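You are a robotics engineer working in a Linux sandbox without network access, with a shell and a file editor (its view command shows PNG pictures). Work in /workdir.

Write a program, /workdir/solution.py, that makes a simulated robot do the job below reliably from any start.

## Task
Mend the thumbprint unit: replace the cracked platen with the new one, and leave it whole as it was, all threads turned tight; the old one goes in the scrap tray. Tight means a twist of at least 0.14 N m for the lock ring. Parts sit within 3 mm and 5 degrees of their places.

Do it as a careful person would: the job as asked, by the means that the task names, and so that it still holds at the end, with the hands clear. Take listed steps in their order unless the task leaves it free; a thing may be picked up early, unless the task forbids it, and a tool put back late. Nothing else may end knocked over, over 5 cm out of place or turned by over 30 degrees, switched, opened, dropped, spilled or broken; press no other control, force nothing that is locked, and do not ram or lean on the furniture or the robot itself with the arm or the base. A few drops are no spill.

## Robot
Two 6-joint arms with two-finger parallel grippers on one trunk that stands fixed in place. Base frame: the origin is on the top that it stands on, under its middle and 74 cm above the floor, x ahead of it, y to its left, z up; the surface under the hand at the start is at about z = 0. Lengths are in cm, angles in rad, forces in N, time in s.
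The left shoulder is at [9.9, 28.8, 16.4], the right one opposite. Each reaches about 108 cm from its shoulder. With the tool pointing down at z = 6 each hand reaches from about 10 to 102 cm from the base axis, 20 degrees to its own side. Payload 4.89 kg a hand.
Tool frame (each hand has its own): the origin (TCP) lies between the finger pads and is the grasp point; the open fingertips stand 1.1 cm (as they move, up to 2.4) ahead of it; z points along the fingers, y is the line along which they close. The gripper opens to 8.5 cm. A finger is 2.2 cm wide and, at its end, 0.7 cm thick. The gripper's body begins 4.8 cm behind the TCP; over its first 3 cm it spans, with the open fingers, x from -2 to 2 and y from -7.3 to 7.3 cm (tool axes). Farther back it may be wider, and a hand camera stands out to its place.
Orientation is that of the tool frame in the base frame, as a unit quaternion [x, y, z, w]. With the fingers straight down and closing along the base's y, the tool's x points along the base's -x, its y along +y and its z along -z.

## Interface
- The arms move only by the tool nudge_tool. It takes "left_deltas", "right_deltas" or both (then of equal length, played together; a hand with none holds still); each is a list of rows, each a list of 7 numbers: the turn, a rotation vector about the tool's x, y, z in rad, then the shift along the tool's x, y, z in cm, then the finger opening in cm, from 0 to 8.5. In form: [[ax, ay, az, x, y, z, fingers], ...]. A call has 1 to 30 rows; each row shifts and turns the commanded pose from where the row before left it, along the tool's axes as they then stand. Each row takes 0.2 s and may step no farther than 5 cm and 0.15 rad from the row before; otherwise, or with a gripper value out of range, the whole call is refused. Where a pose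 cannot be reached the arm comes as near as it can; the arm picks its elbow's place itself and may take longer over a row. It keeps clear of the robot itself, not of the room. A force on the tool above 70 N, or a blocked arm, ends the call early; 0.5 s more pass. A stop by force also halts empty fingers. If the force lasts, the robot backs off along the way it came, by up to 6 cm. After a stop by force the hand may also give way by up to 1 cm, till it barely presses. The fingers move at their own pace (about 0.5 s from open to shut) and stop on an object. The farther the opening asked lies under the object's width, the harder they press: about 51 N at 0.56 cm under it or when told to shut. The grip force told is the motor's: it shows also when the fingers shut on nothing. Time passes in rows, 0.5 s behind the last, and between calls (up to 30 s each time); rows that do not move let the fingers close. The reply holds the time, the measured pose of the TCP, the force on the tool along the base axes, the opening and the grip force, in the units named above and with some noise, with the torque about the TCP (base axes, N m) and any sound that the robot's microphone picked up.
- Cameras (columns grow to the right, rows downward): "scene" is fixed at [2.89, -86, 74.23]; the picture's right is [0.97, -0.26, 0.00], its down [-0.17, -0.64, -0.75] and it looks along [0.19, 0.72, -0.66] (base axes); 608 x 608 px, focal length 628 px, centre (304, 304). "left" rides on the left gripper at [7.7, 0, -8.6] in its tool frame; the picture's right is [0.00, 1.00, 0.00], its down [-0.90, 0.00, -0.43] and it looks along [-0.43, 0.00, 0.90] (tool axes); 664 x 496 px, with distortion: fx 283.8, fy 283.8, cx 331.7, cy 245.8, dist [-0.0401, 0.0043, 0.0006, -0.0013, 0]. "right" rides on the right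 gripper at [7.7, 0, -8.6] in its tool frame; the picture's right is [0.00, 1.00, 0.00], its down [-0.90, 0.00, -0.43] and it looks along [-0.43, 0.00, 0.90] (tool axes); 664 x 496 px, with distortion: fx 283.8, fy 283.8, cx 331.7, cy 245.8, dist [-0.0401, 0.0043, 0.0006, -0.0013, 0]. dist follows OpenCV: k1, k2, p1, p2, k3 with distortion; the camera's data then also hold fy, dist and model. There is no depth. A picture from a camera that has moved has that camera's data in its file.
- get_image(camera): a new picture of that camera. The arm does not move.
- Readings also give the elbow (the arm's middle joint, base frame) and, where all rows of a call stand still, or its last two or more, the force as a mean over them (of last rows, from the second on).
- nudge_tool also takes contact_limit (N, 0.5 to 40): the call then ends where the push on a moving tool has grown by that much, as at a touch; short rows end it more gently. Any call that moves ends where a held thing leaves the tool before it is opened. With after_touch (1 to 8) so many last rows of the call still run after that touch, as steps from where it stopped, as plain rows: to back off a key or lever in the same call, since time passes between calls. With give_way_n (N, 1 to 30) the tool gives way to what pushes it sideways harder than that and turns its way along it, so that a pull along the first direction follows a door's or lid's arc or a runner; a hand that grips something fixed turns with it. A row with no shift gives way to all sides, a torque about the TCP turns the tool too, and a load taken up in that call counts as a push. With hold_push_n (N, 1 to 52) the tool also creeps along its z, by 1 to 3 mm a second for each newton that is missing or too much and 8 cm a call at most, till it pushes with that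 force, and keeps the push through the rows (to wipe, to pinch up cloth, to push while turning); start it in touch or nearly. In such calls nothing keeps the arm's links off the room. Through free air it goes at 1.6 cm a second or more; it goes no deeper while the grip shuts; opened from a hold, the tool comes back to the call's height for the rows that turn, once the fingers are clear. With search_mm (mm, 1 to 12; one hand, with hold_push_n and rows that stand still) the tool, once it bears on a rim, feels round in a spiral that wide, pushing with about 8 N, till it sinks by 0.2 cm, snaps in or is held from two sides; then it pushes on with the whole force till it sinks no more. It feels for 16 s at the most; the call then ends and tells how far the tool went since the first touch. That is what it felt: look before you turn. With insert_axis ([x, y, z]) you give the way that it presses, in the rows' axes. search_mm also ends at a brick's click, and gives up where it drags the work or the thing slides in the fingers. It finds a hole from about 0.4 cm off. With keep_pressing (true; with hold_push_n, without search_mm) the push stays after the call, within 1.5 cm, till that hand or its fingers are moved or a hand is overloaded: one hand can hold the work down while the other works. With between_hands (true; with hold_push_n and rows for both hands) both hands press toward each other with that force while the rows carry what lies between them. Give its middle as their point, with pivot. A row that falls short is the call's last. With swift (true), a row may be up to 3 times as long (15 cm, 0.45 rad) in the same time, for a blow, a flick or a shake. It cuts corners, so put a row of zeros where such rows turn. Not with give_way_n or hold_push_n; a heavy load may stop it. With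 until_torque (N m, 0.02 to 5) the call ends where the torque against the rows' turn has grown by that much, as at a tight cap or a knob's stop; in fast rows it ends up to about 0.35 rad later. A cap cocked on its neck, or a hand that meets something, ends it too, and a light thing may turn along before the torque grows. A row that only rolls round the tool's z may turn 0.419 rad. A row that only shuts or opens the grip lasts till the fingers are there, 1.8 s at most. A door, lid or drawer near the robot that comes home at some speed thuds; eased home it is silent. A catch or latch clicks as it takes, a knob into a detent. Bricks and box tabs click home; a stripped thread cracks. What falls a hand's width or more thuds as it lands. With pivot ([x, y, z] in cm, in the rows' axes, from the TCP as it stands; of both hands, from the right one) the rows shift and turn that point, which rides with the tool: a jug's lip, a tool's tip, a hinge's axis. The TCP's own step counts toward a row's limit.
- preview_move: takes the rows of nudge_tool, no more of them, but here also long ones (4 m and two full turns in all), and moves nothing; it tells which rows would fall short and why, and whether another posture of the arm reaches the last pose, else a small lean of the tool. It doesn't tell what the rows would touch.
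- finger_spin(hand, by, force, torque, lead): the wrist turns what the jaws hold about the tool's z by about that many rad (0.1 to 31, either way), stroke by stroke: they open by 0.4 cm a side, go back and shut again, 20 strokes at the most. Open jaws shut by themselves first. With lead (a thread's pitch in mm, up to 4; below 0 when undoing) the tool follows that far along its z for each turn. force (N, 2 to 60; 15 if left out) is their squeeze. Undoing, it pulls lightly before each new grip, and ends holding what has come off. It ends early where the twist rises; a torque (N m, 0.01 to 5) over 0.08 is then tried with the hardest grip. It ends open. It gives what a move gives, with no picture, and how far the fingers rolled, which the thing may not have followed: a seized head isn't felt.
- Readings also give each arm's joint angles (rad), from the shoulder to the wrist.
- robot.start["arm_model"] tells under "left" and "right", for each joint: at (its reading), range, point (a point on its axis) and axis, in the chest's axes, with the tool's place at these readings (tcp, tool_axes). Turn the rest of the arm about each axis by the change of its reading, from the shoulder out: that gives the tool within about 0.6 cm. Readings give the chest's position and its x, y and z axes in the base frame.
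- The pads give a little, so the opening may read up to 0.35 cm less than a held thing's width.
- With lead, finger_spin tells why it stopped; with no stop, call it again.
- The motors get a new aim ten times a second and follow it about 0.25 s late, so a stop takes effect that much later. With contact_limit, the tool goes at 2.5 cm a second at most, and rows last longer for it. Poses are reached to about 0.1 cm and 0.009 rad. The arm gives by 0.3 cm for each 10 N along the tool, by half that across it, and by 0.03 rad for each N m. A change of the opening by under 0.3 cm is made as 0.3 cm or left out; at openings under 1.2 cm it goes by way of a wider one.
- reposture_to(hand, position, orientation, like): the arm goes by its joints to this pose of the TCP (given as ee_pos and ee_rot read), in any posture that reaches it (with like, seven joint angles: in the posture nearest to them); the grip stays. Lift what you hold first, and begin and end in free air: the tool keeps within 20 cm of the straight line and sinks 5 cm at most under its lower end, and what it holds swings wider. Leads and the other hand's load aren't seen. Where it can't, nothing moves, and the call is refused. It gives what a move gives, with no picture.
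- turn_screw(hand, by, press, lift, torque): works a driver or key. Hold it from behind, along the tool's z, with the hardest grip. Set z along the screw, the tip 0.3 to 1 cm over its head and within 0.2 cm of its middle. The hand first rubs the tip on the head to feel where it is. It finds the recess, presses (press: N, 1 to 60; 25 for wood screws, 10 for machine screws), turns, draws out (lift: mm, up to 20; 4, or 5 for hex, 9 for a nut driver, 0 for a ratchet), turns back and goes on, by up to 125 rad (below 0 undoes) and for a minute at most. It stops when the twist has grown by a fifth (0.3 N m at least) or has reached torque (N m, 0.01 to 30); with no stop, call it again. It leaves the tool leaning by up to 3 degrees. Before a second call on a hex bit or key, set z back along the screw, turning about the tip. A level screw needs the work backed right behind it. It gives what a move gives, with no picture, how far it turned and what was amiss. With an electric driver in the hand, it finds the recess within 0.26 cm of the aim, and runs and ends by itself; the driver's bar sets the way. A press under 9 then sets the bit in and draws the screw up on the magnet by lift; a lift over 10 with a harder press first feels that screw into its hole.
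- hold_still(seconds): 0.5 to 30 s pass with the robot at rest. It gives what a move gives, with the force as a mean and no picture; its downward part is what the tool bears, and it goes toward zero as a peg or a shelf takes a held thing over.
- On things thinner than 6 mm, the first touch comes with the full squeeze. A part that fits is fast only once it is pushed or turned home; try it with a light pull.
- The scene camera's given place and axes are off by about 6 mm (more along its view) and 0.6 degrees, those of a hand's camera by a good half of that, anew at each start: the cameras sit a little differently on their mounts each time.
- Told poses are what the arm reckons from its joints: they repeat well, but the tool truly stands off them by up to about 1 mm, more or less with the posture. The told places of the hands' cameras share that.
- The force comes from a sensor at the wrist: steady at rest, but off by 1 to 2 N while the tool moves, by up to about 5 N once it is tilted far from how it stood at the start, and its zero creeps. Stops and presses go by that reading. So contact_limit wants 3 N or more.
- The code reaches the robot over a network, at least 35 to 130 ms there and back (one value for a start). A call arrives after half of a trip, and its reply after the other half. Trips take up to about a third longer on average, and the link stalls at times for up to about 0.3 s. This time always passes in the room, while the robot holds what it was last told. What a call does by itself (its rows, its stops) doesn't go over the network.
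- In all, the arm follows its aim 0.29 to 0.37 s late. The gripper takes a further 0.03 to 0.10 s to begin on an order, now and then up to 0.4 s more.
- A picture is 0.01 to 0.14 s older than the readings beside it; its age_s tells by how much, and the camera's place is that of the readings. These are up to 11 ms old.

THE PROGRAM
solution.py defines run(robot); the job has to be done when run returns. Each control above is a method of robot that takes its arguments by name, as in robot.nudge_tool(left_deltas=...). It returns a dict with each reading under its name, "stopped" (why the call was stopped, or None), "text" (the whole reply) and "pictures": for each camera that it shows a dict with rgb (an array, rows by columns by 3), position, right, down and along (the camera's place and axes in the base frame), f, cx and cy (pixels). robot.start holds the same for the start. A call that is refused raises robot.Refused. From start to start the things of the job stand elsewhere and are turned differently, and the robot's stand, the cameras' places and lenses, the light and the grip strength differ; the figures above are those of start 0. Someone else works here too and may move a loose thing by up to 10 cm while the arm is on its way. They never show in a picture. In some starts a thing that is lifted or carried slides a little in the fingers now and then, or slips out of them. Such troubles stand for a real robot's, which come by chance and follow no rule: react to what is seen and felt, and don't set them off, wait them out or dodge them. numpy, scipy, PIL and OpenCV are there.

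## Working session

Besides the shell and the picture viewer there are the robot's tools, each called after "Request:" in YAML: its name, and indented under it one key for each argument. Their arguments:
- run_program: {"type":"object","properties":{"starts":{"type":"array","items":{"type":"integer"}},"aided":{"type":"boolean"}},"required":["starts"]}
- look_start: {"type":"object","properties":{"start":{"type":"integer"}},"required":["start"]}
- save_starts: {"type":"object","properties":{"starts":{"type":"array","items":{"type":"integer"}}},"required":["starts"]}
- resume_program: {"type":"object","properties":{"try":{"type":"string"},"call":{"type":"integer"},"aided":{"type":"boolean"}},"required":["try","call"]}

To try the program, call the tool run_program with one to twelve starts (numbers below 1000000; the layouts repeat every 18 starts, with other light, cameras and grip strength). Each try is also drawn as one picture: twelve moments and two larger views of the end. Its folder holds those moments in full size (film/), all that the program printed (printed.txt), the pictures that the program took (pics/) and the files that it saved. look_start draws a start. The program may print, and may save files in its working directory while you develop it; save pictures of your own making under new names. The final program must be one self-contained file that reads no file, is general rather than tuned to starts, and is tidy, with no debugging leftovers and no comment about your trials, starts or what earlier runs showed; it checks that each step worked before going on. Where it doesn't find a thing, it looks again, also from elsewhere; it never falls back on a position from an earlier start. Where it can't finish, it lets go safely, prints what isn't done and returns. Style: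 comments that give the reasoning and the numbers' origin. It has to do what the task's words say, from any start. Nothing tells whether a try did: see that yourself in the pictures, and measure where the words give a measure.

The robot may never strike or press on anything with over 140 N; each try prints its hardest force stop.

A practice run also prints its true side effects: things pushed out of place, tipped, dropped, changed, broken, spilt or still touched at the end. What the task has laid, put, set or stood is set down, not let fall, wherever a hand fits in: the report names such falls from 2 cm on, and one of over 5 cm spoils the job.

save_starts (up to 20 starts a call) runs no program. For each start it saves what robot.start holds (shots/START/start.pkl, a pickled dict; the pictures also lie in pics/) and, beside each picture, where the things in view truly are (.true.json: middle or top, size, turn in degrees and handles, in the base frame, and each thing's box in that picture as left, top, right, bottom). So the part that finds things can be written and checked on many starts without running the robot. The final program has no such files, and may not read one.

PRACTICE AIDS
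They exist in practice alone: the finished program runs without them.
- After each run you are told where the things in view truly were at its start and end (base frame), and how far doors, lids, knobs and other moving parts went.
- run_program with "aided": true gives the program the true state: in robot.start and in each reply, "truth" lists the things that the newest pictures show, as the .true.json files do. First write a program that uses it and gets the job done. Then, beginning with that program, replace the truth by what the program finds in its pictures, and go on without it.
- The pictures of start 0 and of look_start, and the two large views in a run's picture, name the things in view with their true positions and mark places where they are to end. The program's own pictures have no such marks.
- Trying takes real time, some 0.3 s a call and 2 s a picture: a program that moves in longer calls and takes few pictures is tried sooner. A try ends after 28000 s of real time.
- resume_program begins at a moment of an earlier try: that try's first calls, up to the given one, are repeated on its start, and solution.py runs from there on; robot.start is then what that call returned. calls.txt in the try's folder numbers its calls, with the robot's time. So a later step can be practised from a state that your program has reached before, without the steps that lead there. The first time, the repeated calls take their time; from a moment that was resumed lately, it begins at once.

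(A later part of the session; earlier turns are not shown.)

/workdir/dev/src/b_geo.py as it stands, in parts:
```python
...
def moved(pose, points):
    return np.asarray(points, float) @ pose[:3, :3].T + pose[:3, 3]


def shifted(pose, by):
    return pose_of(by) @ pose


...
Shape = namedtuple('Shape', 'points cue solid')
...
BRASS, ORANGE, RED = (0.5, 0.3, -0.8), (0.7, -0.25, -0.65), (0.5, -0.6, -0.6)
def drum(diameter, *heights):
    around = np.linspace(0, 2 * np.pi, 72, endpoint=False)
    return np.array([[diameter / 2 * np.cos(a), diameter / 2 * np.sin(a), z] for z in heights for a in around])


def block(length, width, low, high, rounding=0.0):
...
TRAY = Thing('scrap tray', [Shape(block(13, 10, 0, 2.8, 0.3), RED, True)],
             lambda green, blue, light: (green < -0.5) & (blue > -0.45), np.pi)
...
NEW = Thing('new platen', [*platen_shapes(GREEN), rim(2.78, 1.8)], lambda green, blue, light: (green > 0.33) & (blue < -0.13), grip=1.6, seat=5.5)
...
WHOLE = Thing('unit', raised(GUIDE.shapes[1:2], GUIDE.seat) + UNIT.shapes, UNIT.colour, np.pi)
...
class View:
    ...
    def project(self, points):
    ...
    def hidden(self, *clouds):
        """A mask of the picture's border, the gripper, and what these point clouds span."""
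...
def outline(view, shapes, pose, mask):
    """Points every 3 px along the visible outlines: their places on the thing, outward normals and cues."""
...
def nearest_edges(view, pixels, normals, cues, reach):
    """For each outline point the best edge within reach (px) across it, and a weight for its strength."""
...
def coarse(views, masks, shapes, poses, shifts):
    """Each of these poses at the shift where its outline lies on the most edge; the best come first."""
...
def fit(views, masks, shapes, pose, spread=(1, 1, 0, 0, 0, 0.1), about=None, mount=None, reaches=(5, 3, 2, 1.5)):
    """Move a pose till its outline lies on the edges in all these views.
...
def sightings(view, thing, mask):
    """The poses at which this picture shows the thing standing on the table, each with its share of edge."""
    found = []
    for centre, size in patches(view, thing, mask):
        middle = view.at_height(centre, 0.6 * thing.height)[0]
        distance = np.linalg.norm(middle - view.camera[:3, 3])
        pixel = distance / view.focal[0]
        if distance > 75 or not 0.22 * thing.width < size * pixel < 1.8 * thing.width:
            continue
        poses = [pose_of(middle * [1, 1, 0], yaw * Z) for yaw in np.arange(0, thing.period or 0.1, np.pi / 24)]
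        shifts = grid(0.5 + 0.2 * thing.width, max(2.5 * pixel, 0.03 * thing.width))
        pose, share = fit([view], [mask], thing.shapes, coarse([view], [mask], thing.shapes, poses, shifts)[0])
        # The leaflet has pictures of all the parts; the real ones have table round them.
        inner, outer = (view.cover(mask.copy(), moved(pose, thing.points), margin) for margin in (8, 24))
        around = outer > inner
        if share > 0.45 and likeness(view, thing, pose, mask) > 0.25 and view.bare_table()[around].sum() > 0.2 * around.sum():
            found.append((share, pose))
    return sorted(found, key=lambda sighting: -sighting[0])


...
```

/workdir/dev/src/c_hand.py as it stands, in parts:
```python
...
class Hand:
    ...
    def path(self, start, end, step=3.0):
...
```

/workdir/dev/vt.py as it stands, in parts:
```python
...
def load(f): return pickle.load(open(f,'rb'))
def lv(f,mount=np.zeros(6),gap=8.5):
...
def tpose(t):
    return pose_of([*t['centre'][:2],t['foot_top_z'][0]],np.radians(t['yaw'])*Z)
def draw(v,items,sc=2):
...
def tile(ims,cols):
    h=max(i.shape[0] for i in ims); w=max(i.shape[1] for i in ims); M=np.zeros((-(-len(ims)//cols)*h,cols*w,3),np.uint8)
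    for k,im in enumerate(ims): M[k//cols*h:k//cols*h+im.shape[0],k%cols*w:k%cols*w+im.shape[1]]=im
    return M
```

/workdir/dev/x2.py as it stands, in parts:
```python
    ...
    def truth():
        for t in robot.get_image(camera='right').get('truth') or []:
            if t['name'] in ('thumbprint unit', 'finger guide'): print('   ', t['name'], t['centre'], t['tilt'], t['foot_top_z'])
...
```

```bash
cd /workdir && cat dev/vt.py; ls dev; ls runs | tail -20; grep -n 'find scrap' runs/017_start*/log.txt; grep -v '   v0\|   v1\|SHORT' runs/017_start4/log.txt | head -220
```

```text
"""offline helpers"""
import pickle, os
_src=''.join(open(f'/workdir/dev/src/{f}').read() for f in sorted(os.listdir('/workdir/dev/src')) if f.endswith('.py'))
exec(compile(_src,'sol','exec'))
np.set_printoptions(precision=3,suppress=True,linewidth=220)
def note(*a): print(*a)
def load(f): return pickle.load(open(f,'rb'))
def lv(f,mount=np.zeros(6),gap=8.5):
    p=load(f)
    if p['rgb'].ndim<3: p['rgb']=cv2.imdecode(p['rgb'],1)
    if 'cam' not in p:
        R=np.array([p['right'],p['down'],p['along']]).T@CAMERA[:3,:3].T
        p['cam']='x'; p['reply']={'x_ee_pos':p['position']-R@CAMERA[:3,3]+[-.02,0,.03],'x_finger_gap':gap}
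    r=p['reply']; h=p['cam']
    if mount is None: mount=p['mount']
    v=View(p,r[h+'_ee_pos'],r[h+'_finger_gap'],mount); v.p=p
    v.truth={t['name']:t for t in (p.get('truth') or [])}
    return v
def tpose(t):
    return pose_of([*t['centre'][:2],t['foot_top_z'][0]],np.radians(t['yaw'])*Z)
def draw(v,items,sc=2):
    im=cv2.resize(np.ascontiguousarray(v.p['rgb'][...,::-1]),None,fx=sc,fy=sc,interpolation=cv2.INTER_CUBIC)
    for shapes,pose,mask in items:
        P,n,c=outline(v,shapes,pose,mask)
        if not len(P): continue
        uv=v.project(moved(pose,P)); e,w=nearest_edges(v,uv,n,c,1.5)
        for x,y,ww,nn in zip(uv,e,w,n):
            good=ww>.25 and abs((x-y)@nn)<1
            cv2.circle(im,tuple(int(a) for a in np.round((x+.5)*sc-.5)),1,(0,255,0) if good else (255,0,255),-1)
    return im
def tile(ims,cols):
    h=max(i.shape[0] for i in ims); w=max(i.shape[1] for i in ims); M=np.zeros((-(-len(ims)//cols)*h,cols*w,3),np.uint8)
    for k,im in enumerate(ims): M[k//cols*h:k//cols*h+im.shape[0],k%cols*w:k%cols*w+im.shape[1]]=im
    return M
build.sh
debug.py
e1.py
e2.py
e3.py
e4.py
e5.py
e6.py
e7.py
geo.py
lg.sh
lib.py
lib2.py
mont.py
mounts.pkl
old
pm.py
src
t1.py
t2.py
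t3.py
t4.py
t5.py
t6.py
t7.py
t8.py
vis0.py
vt.py
x1.py
x2.py
015_start4
016_start0
016_start1
016_start10
016_start11
016_start12
016_start2
016_start3
016_start5
016_start6
016_start7
016_start8
016_start9
017_start0
017_start4
017_start9
018_start0
019_start9
020_start9
021_start4
runs/017_start0/log.txt:101: 297.6 c224 find scrap tray [21.52 28.93] 90.05 0.64
runs/017_start0/log.txt:106: 319.1 c237 find scrap tray [22.12 29.02] 91.5 0.73
runs/017_start4/log.txt:103: 288.3 c225 find scrap tray [27.13 24.45] 89.64 0.77
runs/017_start4/log.txt:108: 305.1 c238 find scrap tray [27.14 24.42] 89.64 0.77
runs/017_start9/log.txt:202: 527.2 c402 find scrap tray [21.49 24.24] 89.94 0.52
runs/017_start9/log.txt:207: 547.3 c415 find scrap tray [21.54 23.8 ] 90.13 0.51
   0.0 c0 STEP find the things
  17.8 c12 STEP measure the unit
  17.8 c13 chose 0 of 27 0.18 [23.81  2.11 22.  ] 0.9 0.0
  21.4 c18 chose 0 of 27 0.0 [23.81  2.11 22.  ] 0.9 0.0
  22.8 c20 find unit [24.03  1.74] 107.06 0.46
  22.8 c21 chose 0 of 27 0.46 [24.03  1.74 13.  ] -1.41 0.0
  28.7 c26 chose 0 of 27 0.3 [24.03  1.74 13.  ] 0.09 0.0
  33.0 c31 chose 0 of 27 0.32 [24.03  1.74 13.  ] 1.69 0.0
  37.4 c36 chose 0 of 27 0.3 [24.03  1.74 13.  ] 3.19 0.0
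  41.6 c41 chose 0 of 27 0.0 [24.03  1.74 19.  ] 3.19 0.0
  43.9 c45 chose 0 of 27 0.3 [24.03  1.74 19.  ] 1.69 0.0
  48.1 c50 chose 0 of 27 0.32 [24.03  1.74 19.  ] 0.09 0.0
  52.5 c55 chose 0 of 27 0.3 [24.03  1.74 19.  ] -1.41 0.0
  56.8 c59 calibrated [ 0.27 -0.09 -0.66 -0.01 -0.    0.  ] 0.97
  56.8 c59 STEP take off the finger guide
  56.8 c60 chose 0 of 28 1.36 [24.03  1.82  8.4 ] -1.27 0.0
  58.7 c62 see unit [24.02  1.82] 107.11 1.9 [1.0]
  69.0 c69 closed finger guide 5.48 [-0.7 -0.6  2.9]
  69.0 c70 held finger guide [-0.02 -0.02  0.  ] -0.07
  70.6 c71 pull 0.01 [  1.6   2.5 -10.9]
  70.6 c72    SOUND pop
  72.7 c72 pull 0.01 [-0.2  0.1  0.1]
  75.4 c74 chose 0 of 266 3.36 [ 24.02 -14.99   3.47] -1.27 0.0
  80.0 c78 held finger guide [-0.  0. -0.] -0.07
  86.1 c79 set finger guide [ 24.02 -15.02   0.02] -0.0
  89.0 c81 STEP undo the lock ring
  89.0 c82 chose 0 of 94 1.21 [24.02  1.82  8.75] -1.27 0.0
  93.7 c87 see unit [24.03  1.8 ] 107.11 1.91 [0.99]
 101.4 c92 closed lock ring 4.4 [-3.7  0.7  0.4]
 101.4 c93 held lock ring [ 0.01 -0.02  0.  ] 0.09
 105.1 c98 see unit [24.01  1.8 ] 107.08 1.94 [1.0]
 111.4 c103 closed lock ring 4.32 [ 0.1 -0.3  0.6]
 111.4 c104 held lock ring [ 0.02 -0.02  0.  ] -0.32
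 115.8 c108 pressed [ 0.   -0.01  0.5 ] [-2.  -0.6 15.4]
 118.9 c109 loosened [-1.5   0.5  12.7   0.08  0.   -0.1 ]
 130.8 c117 see unit [24.01  1.81] 107.05 1.94 [1.0]
 137.0 c122 closed lock ring 4.4 [-0.2  0.4 -0.1]
 137.0 c123 held lock ring [-0.09 -0.01 -0.  ] 0.33
 141.4 c127 pressed [0.   0.01 0.49] [ 0.3 -4.  15.4]
 144.5 c128 loosened [-3.   -3.4  15.8  -0.15  0.   -0.05]
 156.4 c136 see unit [24.02  1.82] 107.06 1.95 [1.0]
 162.6 c141 closed lock ring 4.32 [-0.1 -0.5  0.4]
 162.6 c142 held lock ring [-0.09 -0.02 -0.  ] 0.08
 167.0 c146 pressed [0.  0.  0.5] [-2.1 -0.9 15.2]
 170.1 c147 loosened [-1.3   0.1  12.7   0.12  0.   -0.05]
 182.1 c155 see unit [23.99  1.8 ] 107.03 1.93 [1.0]
 188.3 c160 closed lock ring 4.4 [ 0.  -0.2 -0.4]
 188.3 c161 held lock ring [-0.15 -0.02 -0.  ] -0.0
 192.8 c165 pressed [0.  0.  0.5] [-2.6 -4.1 15.6]
 195.9 c166 loosened [-2.5  -4.   15.2  -0.08  0.16 -0.02]
 205.3 c171 pull 0.01 [ 0.2  0.1 -2.1]
 207.3 c173 chose 0 of 215 4.34 [ 35.02 -10.13   3.11] 1.83 0.0
 212.6 c177 held lock ring [ 0.03 -0.01  0.  ] -0.0
 218.5 c178 set lock ring [35.04 -9.95 -0.12] -0.13
 221.5 c180 STEP take the cracked platen out
 221.5 c181 chose 0 of 94 0.19 [23.99  1.8   9.6 ] 1.87 0.0
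 225.0 c185 see unit [23.98  1.76] 106.88 1.84 [1.0]
 234.6 c192 closed seal with the cracked platen 3.4 [ 0.3  0.3 -0.2]
 234.6 c193 held seal with the cracked platen [-0.01 -0.02 -0.  ] -0.18
 236.1 c194 pull 0.01 [ 0.6  0.3 -0.6]
 238.6 c196 chose 0 of 4 0.06 [28.  3. 17.] 1.57 0.79
 241.2 c199 held seal with the cracked platen [ 0.    0.03 -0.  ] -0.18
 251.5 c204 helper 2.76 0.67
 263.2 c208 STEP set the seal aside
 263.2 c209 chose 0 of 212 4.67 [38.01 11.96  2.32] 1.57 0.0
 268.0 c213 held seal [ 0.01 -0.02  0.  ] -0.18
 273.7 c214 set seal [38.05 12.03  0.03] 0.03
 276.7 c216 STEP lay the cracked platen in the tray
 284.3 c221 chose 0 of 27 0.28 [27.17 24.48 22.  ] -0.19 0.0
 288.3 c225 find scrap tray [27.13 24.45] 89.64 0.77
 288.3 c226 chose 0 of 387 8.08 [25.9  24.2   3.09] 0.2 0.0
 298.1 c230 set cracked platen [25.62 24.15  1.86] 0.46
 301.1 c233 chose 0 of 27 0.08 [27.13 24.45 22.  ] -0.19 0.0
 305.1 c238 find scrap tray [27.14 24.42] 89.64 0.77
 308.1 c240 STEP put in the new platen
 308.1 c241 chose 0 of 101 0.33 [ 11.32 -16.21   3.4 ] 0.0 0.0
 313.6 c245 see new platen [ 11.71 -16.52] 3.66 1.87 [0.94]
 314.7 c247 see new platen [ 11.7 -16.5] -1.85 1.88 [0.95]
 320.3 c250 closed new platen 2.81 [-0.1 -0.1  0. ]
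 320.3 c251 held new platen [ 0.   -0.01 -0.  ] 0.0
 321.9 c252 pull 0.01 [-0.1  0.1 -0.7]
 326.2 c254 chose 0 of 14 1.93 [23.97  1.78  8.9 ] -0.1 0.0
 329.6 c257 held new platen [-0.01  0.   -0.  ] 0.0
 329.6 c257 see unit [23.99  1.77] 106.97 1.87 [0.96]
 329.6 c257 line [-0.05 -0.04 -3.55]
 332.6 c260 held new platen [ 0. -0.  0.] 0.0
 332.6 c260 see unit [23.98  1.76] 106.93 1.83 [0.93]
 332.6 c260 line [-0.02  0.02 -0.02]
 343.6 c270 pressed [0.03 0.02 0.15] [-1.8 -2.   7.8]
 343.6 c270 lowered new platen 0 [24.03  1.76  5.5 ]
 347.3 c274 see unit [23.99  1.75] 106.99 1.84 [0.92]
 358.2 c284 pressed [-0.    0.01  0.45] [ 0.9 -2.4  7.7]
 358.2 c284 home new platen 0.05
 360.6 c286 STEP put in the seal
 360.6 c287 chose 0 of 89 0.02 [38.05 12.03  2.52] 0.0 0.0
 364.4 c291 see seal [38.03 12.01] 90.68 1.65 [1.0]
 371.1 c296 closed seal 3.35 [0.5 0.2 0.3]
 371.1 c297 held seal [ 0.01 -0.02  0.  ] 0.46
 372.7 c298 pull 0.01 [0.4 0.  0.2]
 377.0 c300 chose 0 of 14 0.08 [24.01  1.76  9.8 ] -0.1 0.01
 379.9 c303 held seal [ 0.01 -0.    0.  ] 0.46
 379.9 c303 see unit [23.98  1.77] 106.96 1.85 [0.93]
 379.9 c303 line [-0.    0.05 -1.12]
 384.7 c308 held seal [-0.  0.  0.] 0.46
 384.7 c308 see unit [23.97  1.75] 106.95 1.83 [0.91]
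 384.7 c308 line [-0.02  0.04  0.02]
 407.8 c329 pressed [0.   0.03 0.13] [-0.4 -2.2 20.3]
 407.8 c329 lowered seal 0 [24.01  1.75  7.28]
 411.6 c333 see unit [23.97  1.73] 106.99 1.85 [0.94]
 434.6 c354 pressed [0.02 0.05 0.36] [-1.  -0.7 27.4]
 434.6 c354 home seal -0.04
 437.5 c356 STEP put in the lock ring
 437.5 c357 chose 0 of 83 0.02 [35.04 -9.95  3.15] -0.19 0.0
 441.1 c361 see lock ring [ 35.02 -10.05] -57.03 1.75 [0.92]
 451.0 c368 closed lock ring 4.4 [-0.3  0.5  0.2]
 451.0 c369 held lock ring [-0.01 -0.02  0.  ] -0.02
 454.5 c371 pull 0.01 [-0.3 -0.1 -1.4]
 458.6 c373 chose 0 of 14 1.1 [23.94  1.78  8.78] -0.49 0.0
 461.4 c376 held lock ring [ 0.01 -0.    0.  ] -0.02
 461.4 c376 see unit [23.94  1.76] 106.94 1.78 [0.91]
 461.4 c376 line [-0.02  0.   -1.03]
 466.4 c381 held lock ring [-0.  0.  0.] -0.02
 466.4 c381 see unit [23.94  1.74] 107.0 1.79 [0.92]
 466.4 c381 line [ 0.01  0.   -0.01]
 490.7 c403 pressed [0.   0.02 0.57] [-1.3 -2.   6.4]
 490.7 c403 lowered lock ring 0 [23.94  1.76  6.02]
 495.8 c408 see unit [23.96  1.79] 106.96 1.97 [1.0]
 502.0 c413 closed lock ring 4.32 [-0.2 -0.2  0.2]
 502.0 c414 held lock ring [-0.01 -0.02  0.  ] 0.0
 504.2 c416 pressed [0.   0.01 0.5 ] [-1.4 -1.7  8. ]
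 530.3 c425 see unit [23.96  1.74] 106.93 1.97 [1.0]
 536.5 c430 closed lock ring 4.4 [-0.7 -3.8  1.1]
 536.5 c431 held lock ring [-0.04 -0.02 -0.  ] -0.24
 537.7 c432 pressed [0.  0.  0.5] [-1.1 -1.6  5.6]
 562.9 c441 see unit [23.95  1.71] 106.9 1.96 [1.0]
 569.1 c446 closed lock ring 4.28 [-0.1  0.1  0.4]
 569.1 c447 held lock ring [-0.02 -0.02 -0.  ] -0.1
 571.5 c449 pressed [0.   0.   0.49] [-1.1 -1.3  5.3]
 597.9 c458 see unit [23.95  1.71] 106.84 1.96 [1.0]
 600.8 c460 closed lock ring 4.4 [0.3 0.  0.1]
 600.8 c461 held lock ring [-0.07 -0.02  0.  ] -0.13
 603.0 c463 pressed [0.  0.  0.5] [-0.9 -1.8  8.2]
 617.0 c467    STOP stopped in row 6 (right hand): the torque grew by the amount asked; the commanded pose is now the measured one
 619.7 c467 snug [23.96  1.64  5.52] [ 0.8   0.9   0.4  -0.06  0.08 -0.16]
 622.8 c472 see unit [23.92  1.65] 106.71 1.66 [0.78, 0.79]
 626.3 c474 closed lock ring 4.28 [ 0.6 -0.4  0.3]
 626.3 c475 held lock ring [-0.05 -0.03  0.  ] -0.16
 629.6 c478 pressed [-0.01  0.    0.5 ] [-1.5 -2.8 10.7]
 630.7 c479 tighten 0.82
 634.4 c483 see unit [23.92  1.65] 106.59 1.48 [0.75, 0.75]
 651.4 c498 pressed [0.02 0.01 0.34] [1.8 2.  4.5]
 651.4 c498 home lock ring -0.06
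 654.0 c500 STEP put in the finger guide
 654.0 c501 chose 0 of 19 0.12 [ 24.02 -15.02   3.4 ] 1.87 0.0
 657.5 c505 see finger guide [ 24.02 -15.04] 106.9 1.92 [1.0]
 667.9 c512 closed finger guide 5.48 [-0.4  0.1  0.5]
 667.9 c513 held finger guide [-0.08 -0.02  0.  ] 0.07
 669.4 c514 pull 0.01 [-0.5  0.1  0.2]
 673.7 c516 chose 0 of 4 1.29 [23.93  1.56  8.41] 1.86 0.0
 676.5 c519 held finger guide [ 0.01 -0.   -0.  ] 0.07
 676.5 c519 see unit [23.93  1.7 ] 106.5 1.82 [1.0]
 676.5 c519 line [ 0.04  0.01 -1.14]
 681.4 c524 held finger guide [-0.  0.  0.] 0.07
 681.4 c524 see unit [23.94  1.69] 106.5 1.83 [1.0]
 681.4 c524 line [-0.01 -0.04  0.  ]
 716.4 c556 pressed [0.05 0.   0.28] [-0.8 -0.7  5.5]
 716.4 c556 lowered finger guide 0 [23.98  1.7   5.13]
 720.3 c560 see unit [23.92  1.67] 106.56 1.72 [1.0]
 737.8 c577    SOUND snap
 744.6 c581 pressed [-0.   -0.01  0.34] [-5.7 -5.6 51.6]
 744.6 c581 home finger guide -0.06
 746.5 c583    STOP stopped in row 3 (right hand): the held thing left the tool; the commanded pose is now the measured one
```

```bash
cd /workdir && cat > dev/t9.py <<'E'
import sys; sys.path.insert(0,'dev')
from vt import *
import glob
for run in ['017_start0','017_start4','017_start9']:
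    for f in sorted(glob.glob(f'runs/{run}/v*.pkl')):
        p=load(f); t={x['name']:x for x in p['truth'] or []}
        if 'scrap tray' in t:
            x=t['scrap tray']; r=p['reply']; h=p['cam']
            d=np.linalg.norm(np.array(p['position'])-np.r_[x['centre'][:2],0])
            if d<34: print(f,h,round(d,1),np.round(p['mount'][:3],2),x['centre'],x['yaw'],x.get('size'),x['foot_top_z'],x.get('box'))
E
OMP_NUM_THREADS=1 python3 dev/t9.py | head -70
```

```text
runs/017_start0/v005.pkl right 31.8 [0. 0. 0.] [22.0, 29.0, 1.4] -90.0 [13.0, 10.0, 2.8] [0.0, 2.8] None
runs/017_start0/v014.pkl right 32.1 [0.15 0.11 0.71] [22.0, 29.0, 1.4] -90.0 [13.0, 10.0, 2.8] [0.0, 2.8] None
runs/017_start0/v015.pkl right 32.4 [0.15 0.11 0.71] [22.0, 29.0, 1.4] -90.0 [13.0, 10.0, 2.8] [0.0, 2.8] None
runs/017_start0/v017.pkl right 32.1 [0.15 0.11 0.71] [22.0, 29.0, 1.4] -90.0 [13.0, 10.0, 2.8] [0.0, 2.8] None
runs/017_start0/v018.pkl right 28.1 [0.15 0.11 0.71] [22.0, 29.0, 1.4] -90.0 [13.0, 10.0, 2.8] [0.0, 2.8] None
runs/017_start0/v019.pkl right 28.1 [0.15 0.11 0.71] [22.0, 29.0, 1.4] -90.0 [13.0, 10.0, 2.8] [0.0, 2.8] None
runs/017_start0/v020.pkl right 28.1 [0.15 0.11 0.71] [22.0, 29.0, 1.4] -90.0 [13.0, 10.0, 2.8] [0.0, 2.8] None
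runs/017_start0/v021.pkl right 28.2 [0.15 0.11 0.71] [22.0, 29.0, 1.4] -90.0 [13.0, 10.0, 2.8] [0.0, 2.8] None
runs/017_start0/v022.pkl right 28.4 [0.15 0.11 0.71] [22.0, 29.0, 1.4] -90.0 [13.0, 10.0, 2.8] [0.0, 2.8] None
runs/017_start0/v023.pkl right 28.3 [0.15 0.11 0.71] [22.0, 29.0, 1.4] -90.0 [13.0, 10.0, 2.8] [0.0, 2.8] None
runs/017_start0/v024.pkl right 28.3 [0.15 0.11 0.71] [22.0, 29.0, 1.4] -90.0 [13.0, 10.0, 2.8] [0.0, 2.8] None
runs/017_start0/v025.pkl right 28.4 [0.15 0.11 0.71] [22.0, 29.0, 1.4] -90.0 [13.0, 10.0, 2.8] [0.0, 2.8] None
runs/017_start0/v027.pkl right 32.4 [0.15 0.11 0.71] [22.0, 29.0, 1.4] -90.0 [13.0, 10.0, 2.8] [0.0, 2.8] None
runs/017_start0/v028.pkl right 30.7 [0.15 0.11 0.71] [22.0, 29.0, 1.4] -90.0 [13.0, 10.0, 2.8] [0.0, 2.8] None
runs/017_start0/v030.pkl right 32.6 [0.15 0.11 0.71] [22.0, 29.0, 1.4] -90.0 [13.0, 10.0, 2.8] [0.0, 2.8] None
runs/017_start0/v031.pkl left 30.6 [0. 0. 0.] [22.0, 29.0, 1.4] -90.0 [13.0, 10.0, 2.8] [0.0, 2.8] None
runs/017_start0/v032.pkl left 30.6 [0. 0. 0.] [22.6, 29.0, 1.4] -89.0 [13.0, 10.0, 2.8] [0.0, 2.8] None
runs/017_start0/v039.pkl right 21.7 [0.15 0.11 0.71] [22.6, 29.0, 1.4] -89.0 [13.0, 10.0, 2.8] [0.0, 2.8] None
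runs/017_start0/v040.pkl right 20.0 [0.15 0.11 0.71] [22.6, 29.0, 1.4] -89.0 [13.0, 10.0, 2.8] [0.0, 2.8] None
runs/017_start0/v048.pkl right 31.1 [0.15 0.11 0.71] [22.6, 29.0, 1.4] -89.0 [13.0, 10.0, 2.8] [0.0, 2.8] None
runs/017_start0/v049.pkl right 31.2 [0.15 0.11 0.71] [22.6, 29.0, 1.4] -89.0 [13.0, 10.0, 2.8] [0.0, 2.8] None
runs/017_start0/v050.pkl right 31.2 [0.15 0.11 0.71] [22.6, 29.0, 1.4] -89.0 [13.0, 10.0, 2.8] [0.0, 2.8] None
runs/017_start0/v051.pkl right 31.2 [0.15 0.11 0.71] [22.6, 29.0, 1.4] -89.0 [13.0, 10.0, 2.8] [0.0, 2.8] None
runs/017_start0/v052.pkl right 31.1 [0.15 0.11 0.71] [22.6, 29.0, 1.4] -89.0 [13.0, 10.0, 2.8] [0.0, 2.8] None
runs/017_start0/v053.pkl right 30.9 [0.15 0.11 0.71] [22.6, 29.0, 1.4] -89.0 [13.0, 10.0, 2.8] [0.0, 2.8] None
runs/017_start0/v054.pkl right 30.9 [0.15 0.11 0.71] [22.6, 29.0, 1.4] -89.0 [13.0, 10.0, 2.8] [0.0, 2.8] None
runs/017_start0/v055.pkl right 31.0 [0.15 0.11 0.71] [22.6, 29.0, 1.4] -89.0 [13.0, 10.0, 2.8] [0.0, 2.8] None
runs/017_start4/v006.pkl right 26.4 [0. 0. 0.] [27.0, 24.0, 1.4] -90.0 [13.0, 10.0, 2.8] [0.0, 2.8] None
runs/017_start4/v007.pkl right 33.3 [0. 0. 0.] [27.0, 24.0, 1.4] -90.0 [13.0, 10.0, 2.8] [0.0, 2.8] None
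runs/017_start4/v009.pkl right 31.1 [0. 0. 0.] [27.0, 24.0, 1.4] -90.0 [13.0, 10.0, 2.8] [0.0, 2.8] None
runs/017_start4/v013.pkl right 31.5 [0. 0. 0.] [27.0, 24.0, 1.4] -90.0 [13.0, 10.0, 2.8] [0.0, 2.8] None
runs/017_start4/v014.pkl right 26.5 [ 0.27 -0.09 -0.66] [27.0, 24.0, 1.4] -90.0 [13.0, 10.0, 2.8] [0.0, 2.8] None
runs/017_start4/v015.pkl right 23.2 [ 0.27 -0.09 -0.66] [27.0, 24.0, 1.4] -90.0 [13.0, 10.0, 2.8] [0.0, 2.8] None
runs/017_start4/v017.pkl right 26.3 [ 0.27 -0.09 -0.66] [27.0, 24.0, 1.4] -90.0 [13.0, 10.0, 2.8] [0.0, 2.8] None
runs/017_start4/v018.pkl right 23.5 [ 0.27 -0.09 -0.66] [27.0, 24.0, 1.4] -90.0 [13.0, 10.0, 2.8] [0.0, 2.8] None
runs/017_start4/v019.pkl right 22.8 [ 0.27 -0.09 -0.66] [27.0, 24.0, 1.4] -90.0 [13.0, 10.0, 2.8] [0.0, 2.8] None
runs/017_start4/v020.pkl right 22.7 [ 0.27 -0.09 -0.66] [27.0, 24.0, 1.4] -90.0 [13.0, 10.0, 2.8] [0.0, 2.8] None
runs/017_start4/v021.pkl right 22.7 [ 0.27 -0.09 -0.66] [27.0, 24.0, 1.4] -90.0 [13.0, 10.0, 2.8] [0.0, 2.8] None
runs/017_start4/v022.pkl right 22.8 [ 0.27 -0.09 -0.66] [27.0, 24.0, 1.4] -90.0 [13.0, 10.0, 2.8] [0.0, 2.8] None
runs/017_start4/v023.pkl right 22.9 [ 0.27 -0.09 -0.66] [27.0, 24.0, 1.4] -90.0 [13.0, 10.0, 2.8] [0.0, 2.8] None
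runs/017_start4/v024.pkl right 22.9 [ 0.27 -0.09 -0.66] [27.0, 24.0, 1.4] -90.0 [13.0, 10.0, 2.8] [0.0, 2.8] None
runs/017_start4/v025.pkl right 23.0 [ 0.27 -0.09 -0.66] [27.0, 24.0, 1.4] -90.0 [13.0, 10.0, 2.8] [0.0, 2.8] None
runs/017_start4/v026.pkl right 22.9 [ 0.27 -0.09 -0.66] [27.0, 24.0, 1.4] -90.0 [13.0, 10.0, 2.8] [0.0, 2.8] None
runs/017_start4/v031.pkl right 27.4 [ 0.27 -0.09 -0.66] [27.0, 24.0, 1.4] -90.0 [13.0, 10.0, 2.8] [0.0, 2.8] None
runs/017_start4/v032.pkl left 31.5 [0. 0. 0.] [27.0, 24.0, 1.4] -90.0 [13.0, 10.0, 2.8] [0.0, 2.8] None
runs/017_start4/v033.pkl left 31.5 [0. 0. 0.] [27.0, 24.0, 1.4] -90.0 [13.0, 10.0, 2.8] [0.0, 2.8] None
runs/017_start4/v037.pkl right 32.7 [ 0.27 -0.09 -0.66] [27.0, 24.0, 1.4] -90.0 [13.0, 10.0, 2.8] [0.0, 2.8] None
runs/017_start4/v038.pkl right 30.4 [ 0.27 -0.09 -0.66] [27.0, 24.0, 1.4] -90.0 [13.0, 10.0, 2.8] [0.0, 2.8] None
runs/017_start4/v039.pkl right 32.3 [ 0.27 -0.09 -0.66] [27.0, 24.0, 1.4] -90.0 [13.0, 10.0, 2.8] [0.0, 2.8] None
runs/017_start4/v040.pkl right 18.3 [ 0.27 -0.09 -0.66] [27.0, 24.0, 1.4] -90.0 [13.0, 10.0, 2.8] [0.0, 2.8] None
runs/017_start4/v041.pkl right 16.8 [ 0.27 -0.09 -0.66] [27.0, 24.0, 1.4] -90.0 [13.0, 10.0, 2.8] [0.0, 2.8] None
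runs/017_start4/v042.pkl right 32.1 [ 0.27 -0.09 -0.66] [27.0, 24.0, 1.4] -90.0 [13.0, 10.0, 2.8] [0.0, 2.8] None
runs/017_start4/v043.pkl right 31.3 [ 0.27 -0.09 -0.66] [27.0, 24.0, 1.4] -90.0 [13.0, 10.0, 2.8] [0.0, 2.8] None
runs/017_start4/v044.pkl right 32.3 [ 0.27 -0.09 -0.66] [27.0, 24.0, 1.4] -90.0 [13.0, 10.0, 2.8] [0.0, 2.8] None
runs/017_start4/v047.pkl right 30.4 [ 0.27 -0.09 -0.66] [27.0, 24.0, 1.4] -90.0 [13.0, 10.0, 2.8] [0.0, 2.8] None
runs/017_start4/v048.pkl right 29.6 [ 0.27 -0.09 -0.66] [27.0, 24.0, 1.4] -90.0 [13.0, 10.0, 2.8] [0.0, 2.8] None
runs/017_start4/v049.pkl right 27.3 [ 0.27 -0.09 -0.66] [27.0, 24.0, 1.4] -90.0 [13.0, 10.0, 2.8] [0.0, 2.8] None
runs/017_start4/v050.pkl right 27.4 [ 0.27 -0.09 -0.66] [27.0, 24.0, 1.4] -90.0 [13.0, 10.0, 2.8] [0.0, 2.8] None
runs/017_start4/v051.pkl right 27.3 [ 0.27 -0.09 -0.66] [27.0, 24.0, 1.4] -90.0 [13.0, 10.0, 2.8] [0.0, 2.8] None
runs/017_start4/v052.pkl right 27.3 [ 0.27 -0.09 -0.66] [27.0, 24.0, 1.4] -90.0 [13.0, 10.0, 2.8] [0.0, 2.8] None
runs/017_start4/v053.pkl right 27.2 [ 0.27 -0.09 -0.66] [27.0, 24.0, 1.4] -90.0 [13.0, 10.0, 2.8] [0.0, 2.8] None
runs/017_start4/v054.pkl right 27.2 [ 0.27 -0.09 -0.66] [27.0, 24.0, 1.4] -90.0 [13.0, 10.0, 2.8] [0.0, 2.8] None
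runs/017_start4/v055.pkl right 27.0 [ 0.27 -0.09 -0.66] [27.0, 24.0, 1.4] -90.0 [13.0, 10.0, 2.8] [0.0, 2.8] None
runs/017_start4/v056.pkl right 27.1 [ 0.27 -0.09 -0.66] [27.0, 24.0, 1.4] -90.0 [13.0, 10.0, 2.8] [0.0, 2.8] None
runs/017_start9/v005.pkl right 26.1 [0. 0. 0.] [22.0, 24.0, 1.4] -90.0 [13.0, 10.0, 2.8] [0.0, 2.8] None
runs/017_start9/v006.pkl right 32.9 [0. 0. 0.] [22.0, 24.0, 1.4] -90.0 [13.0, 10.0, 2.8] [0.0, 2.8] None
runs/017_start9/v008.pkl right 30.3 [0. 0. 0.] [22.0, 24.0, 1.4] -90.0 [13.0, 10.0, 2.8] [0.0, 2.8] None
runs/017_start9/v012.pkl right 31.2 [0. 0. 0.] [22.0, 24.0, 1.4] -90.0 [13.0, 10.0, 2.8] [0.0, 2.8] None
runs/017_start9/v013.pkl right 26.6 [ 0.22  0.13 -0.61] [22.0, 24.0, 1.4] -90.0 [13.0, 10.0, 2.8] [0.0, 2.8] None
runs/017_start9/v014.pkl right 23.2 [ 0.22  0.13 -0.61] [22.0, 24.0, 1.4] -90.0 [13.0, 10.0, 2.8] [0.0, 2.8] NoneException ignored on flushing sys.stdout:
BrokenPipeError: [Errno 32] Broken pipe
```

```bash
cd /workdir && cat > dev/t9.py <<'E'
import sys; sys.path.insert(0,'dev')
from vt import *
from scipy.optimize import least_squares
def slab(length,width,z,r):
    return (block(length-2*r,width-2*r,z,z)[::2][:,None]+drum(2*r,0)[::3]).reshape(-1,3)
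def model(q): return [Shape(np.r_[slab(q[0],q[1],q[2],q[3]),slab(q[4],q[5],0,q[3])],RED,True)]
m4=lv('runs/017_start4/v040.pkl',None).p['mount']; m0=lv('runs/017_start0/v040.pkl',None).p['mount']; m9=lv('runs/017_start9/v014.pkl',None).p['mount']
vs=[lv(f'runs/017_start4/v{k:03d}.pkl',m4) for k in (40,41,19,6,7,9,13,15,31,37,49)]+[lv(f'runs/017_start0/v{k:03d}.pkl',m0) for k in (39,40,5,14,18,28)]+[lv(f'runs/017_start9/v{k:03d}.pkl',m9) for k in (5,6,8,12,14)]
ms=[v.hidden() for v in vs]; ps=[tpose(v.truth['scrap tray']) for v in vs]
q=np.array([13.3,10.3,2.8,0.8,12.6,9.6])
for reach in (8,5,3,2):
    E=[]
    for v,m,p in zip(vs,ms,ps):
        P,n,c=outline(v,model(q),p,m)
        if len(P)<10: E.append(None); continue
        E.append(nearest_edges(v,v.project(moved(p,P)),n,c,reach))
    def res(q):
        out=[]
        for v,p,e in zip(vs,ps,E):
            if e is None: continue
            h=cv2.convexHull(v.project(moved(p,model(q)[0].points)).astype(np.float32))
            out+= [cv2.pointPolygonTest(h,(float(a),float(b)),True)*w for (a,b),w in zip(*e)]
        return np.array(out)
    r=least_squares(res,q,loss='cauchy',f_scale=reach/3,diff_step=1e-3); q=r.x; print(reach,q,np.median(abs(r.fun)))
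ims=[]
for v,m,p in zip(vs,ms,ps):
    pose,s=fit([v],[m],model(q),p); print(round(s,2),(pose-p)[:2,3],end='; ')
for k in (0,1,3,11):
    v=vs[k]; im=draw(v,[(model(q),ps[k],ms[k])],3); uv=v.project(moved(ps[k],model(q)[0].points))*3
    a=np.maximum(uv.min(0)-30,0).astype(int); b=(uv.max(0)+30).astype(int); ims.append(im[a[1]:b[1],a[0]:b[0]][:600,:700])
cv2.imwrite('/tmp/o.png',tile(ims,2))
E
OMP_NUM_THREADS=1 python3 dev/t9.py
```

```text
8 [12.412  9.986  2.945  0.264 12.225  9.327] 1.1631879473856217
5 [12.412  9.972  3.011  0.411 12.22   9.443] 0.9277741760448497
3 [12.324  9.953  3.082  0.374 12.225  9.305] 0.5757516039559231
2 [12.287  9.947  3.103  0.38  12.236  9.256] 0.35384118986122987
0.94 [ 0.053 -0.035]; 0.86 [0.016 0.025]; 0.0 [0. 0.]; 0.0 [0. 0.]; 0.67 [0.052 0.026]; 0.66 [ 0.388 -0.043]; 0.93 [ 0.118 -0.126]; 0.0 [0. 0.]; 0.83 [-0.203  0.221]; 0.62 [ 0.019 -0.006]; 0.62 [0.173 0.023]; 0.82 [0.182 0.093]; 0.0 [0. 0.]; 0.0 [0. 0.]; 0.0 [0. 0.]; 0.0 [0. 0.]; 0.0 [0. 0.]; 1.0 [-0.112 -0.09 ]; 0.79 [-0.003  0.019]; 0.76 [ 0.077 -0.02 ]; 0.94 [-0.212 -0.088]; 0.57 [-0.043 -0.04 ]; 
```

View /tmp/o.png

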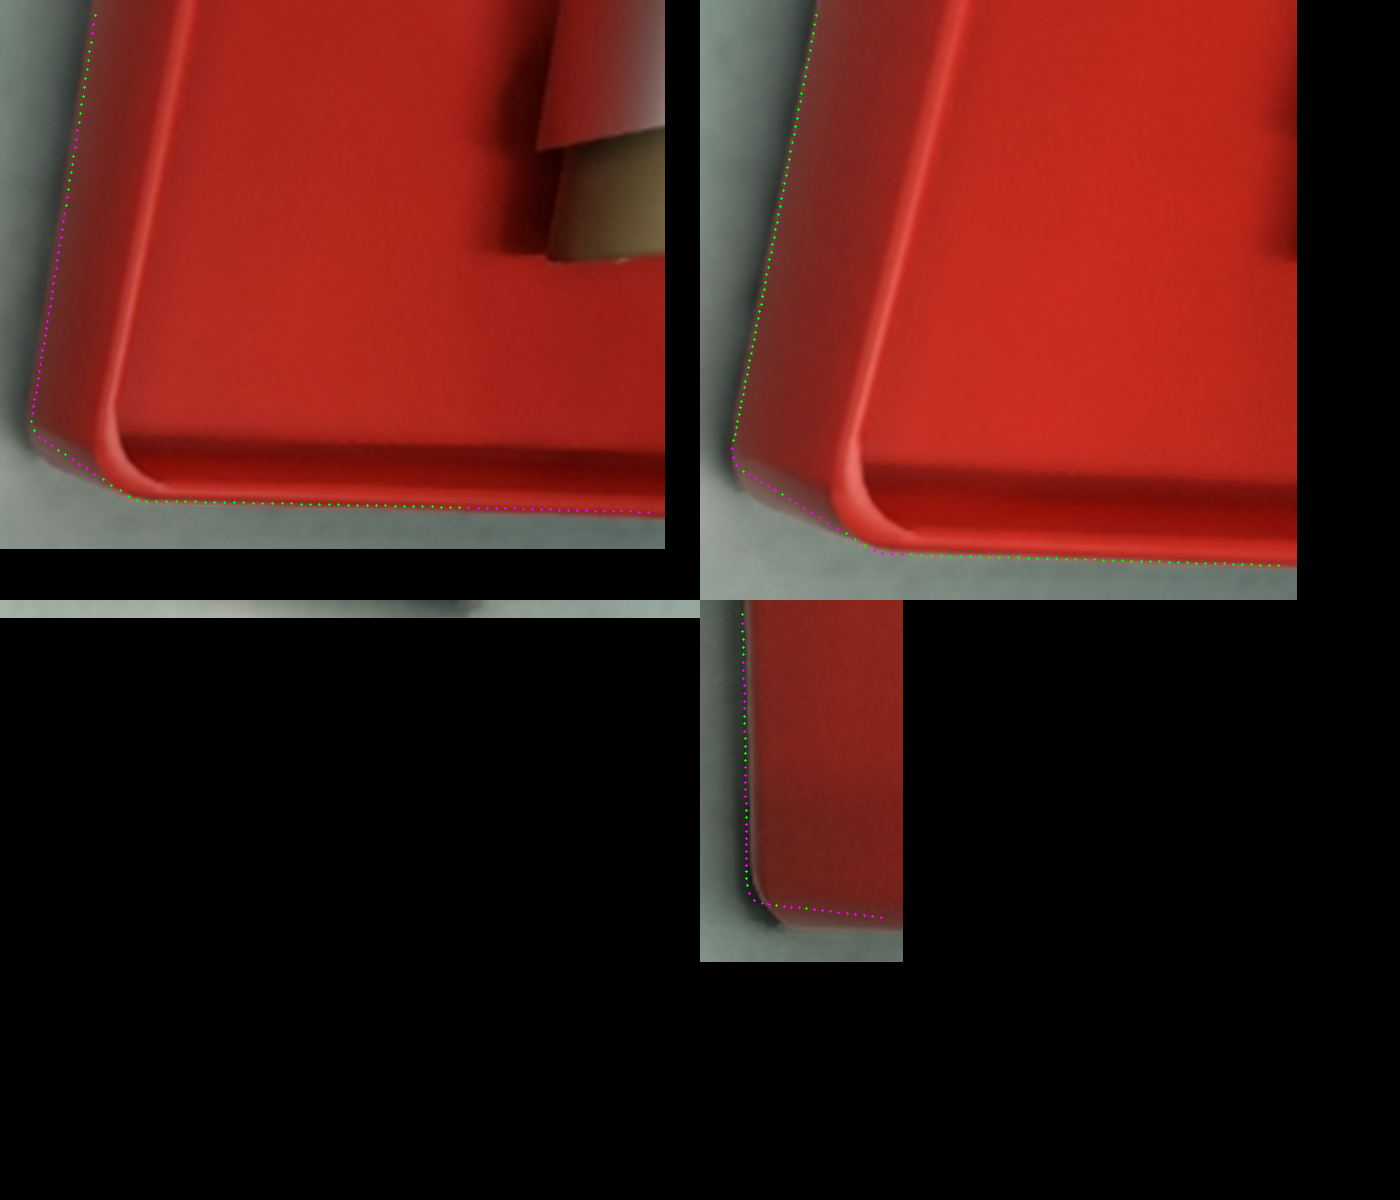

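```bash
cd /workdir && python3 - <<'E'
import re
p='dev/src/b_geo.py'; s=open(p).read()
s=s.replace("""        pose, share = fit([view], [mask], thing.shapes, coarse([view], [mask], thing.shapes, poses, shifts)[0])
""","""        # Till the camera's mount is known, things may seem to stand half a centimetre too high or low.
        pose, share = fit([view], [mask], thing.shapes, coarse([view], [mask], thing.shapes, poses, shifts)[0], (1, 1, ZS, 0, 0, 0.1))
""")
s=s.replace("""            found.append((share, pose))
    return sorted""","""            found.append((share, shifted(pose, -pose[2, 3] * Z)))
    return sorted""")
open(p,'w').write(s)
E
cat > dev/t10.py <<'E'
import sys; sys.path.insert(0,'dev')
import vt
from vt import *
import glob
vt.ZS=float(sys.argv[1])
R={}
for run in sorted(glob.glob('runs/016_*'))+sorted(glob.glob('runs/017_*')):
    for f in sorted(glob.glob(run+'/v00[0-5].pkl')):
        v=lv(f); m=v.hidden()
        for thing,name in ((WHOLE,'thumbprint unit'),(TRAY,'scrap tray'),(NEW,'new platen')):
            t=v.truth.get(name); got=False
            for share,pose in sightings(v,thing,m):
                e=np.linalg.norm(pose[:2,3]-t['centre'][:2]) if t else 99
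                R.setdefault((name,e<2),[]).append((share,e))
for k,x in sorted(R.items()):
    x=np.array(x); print(k,len(x),'share',np.percentile(x[:,0],[0,10,50,100]),'err',np.percentile(x[:,1],[50,90,100]))
E
(OMP_NUM_THREADS=1 python3 dev/t10.py 0 > /tmp/a.txt &  OMP_NUM_THREADS=1 python3 dev/t10.py 0.4 > /tmp/b.txt; wait); cat /tmp/a.txt /tmp/b.txt
```

```text
('new platen', False) 76 share [0.481 0.693 0.871 1.   ] err [99. 99. 99.]
('scrap tray', np.False_) 4 share [0.679 0.686 0.705 0.734] err [2.316 2.412 2.453]
('scrap tray', np.True_) 73 share [0.469 0.526 0.787 0.941] err [0.415 0.752 1.147]
('thumbprint unit', np.False_) 2 share [0.5   0.521 0.604 0.707] err [69.771 70.948 71.242]
('thumbprint unit', np.True_) 85 share [0.457 0.567 0.824 1.   ] err [0.353 0.691 1.585]
('new platen', False) 76 share [0.481 0.727 0.873 1.   ] err [99. 99. 99.]
('scrap tray', np.False_) 4 share [0.692 0.695 0.705 0.734] err [2.364 2.461 2.482]
('scrap tray', np.True_) 76 share [0.451 0.746 0.894 0.954] err [0.456 0.744 1.604]
('thumbprint unit', np.False_) 2 share [0.537 0.55  0.606 0.675] err [69.615 70.709 70.983]
('thumbprint unit', np.True_) 86 share [0.532 0.842 0.96  1.   ] err [0.373 0.662 1.669]
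```

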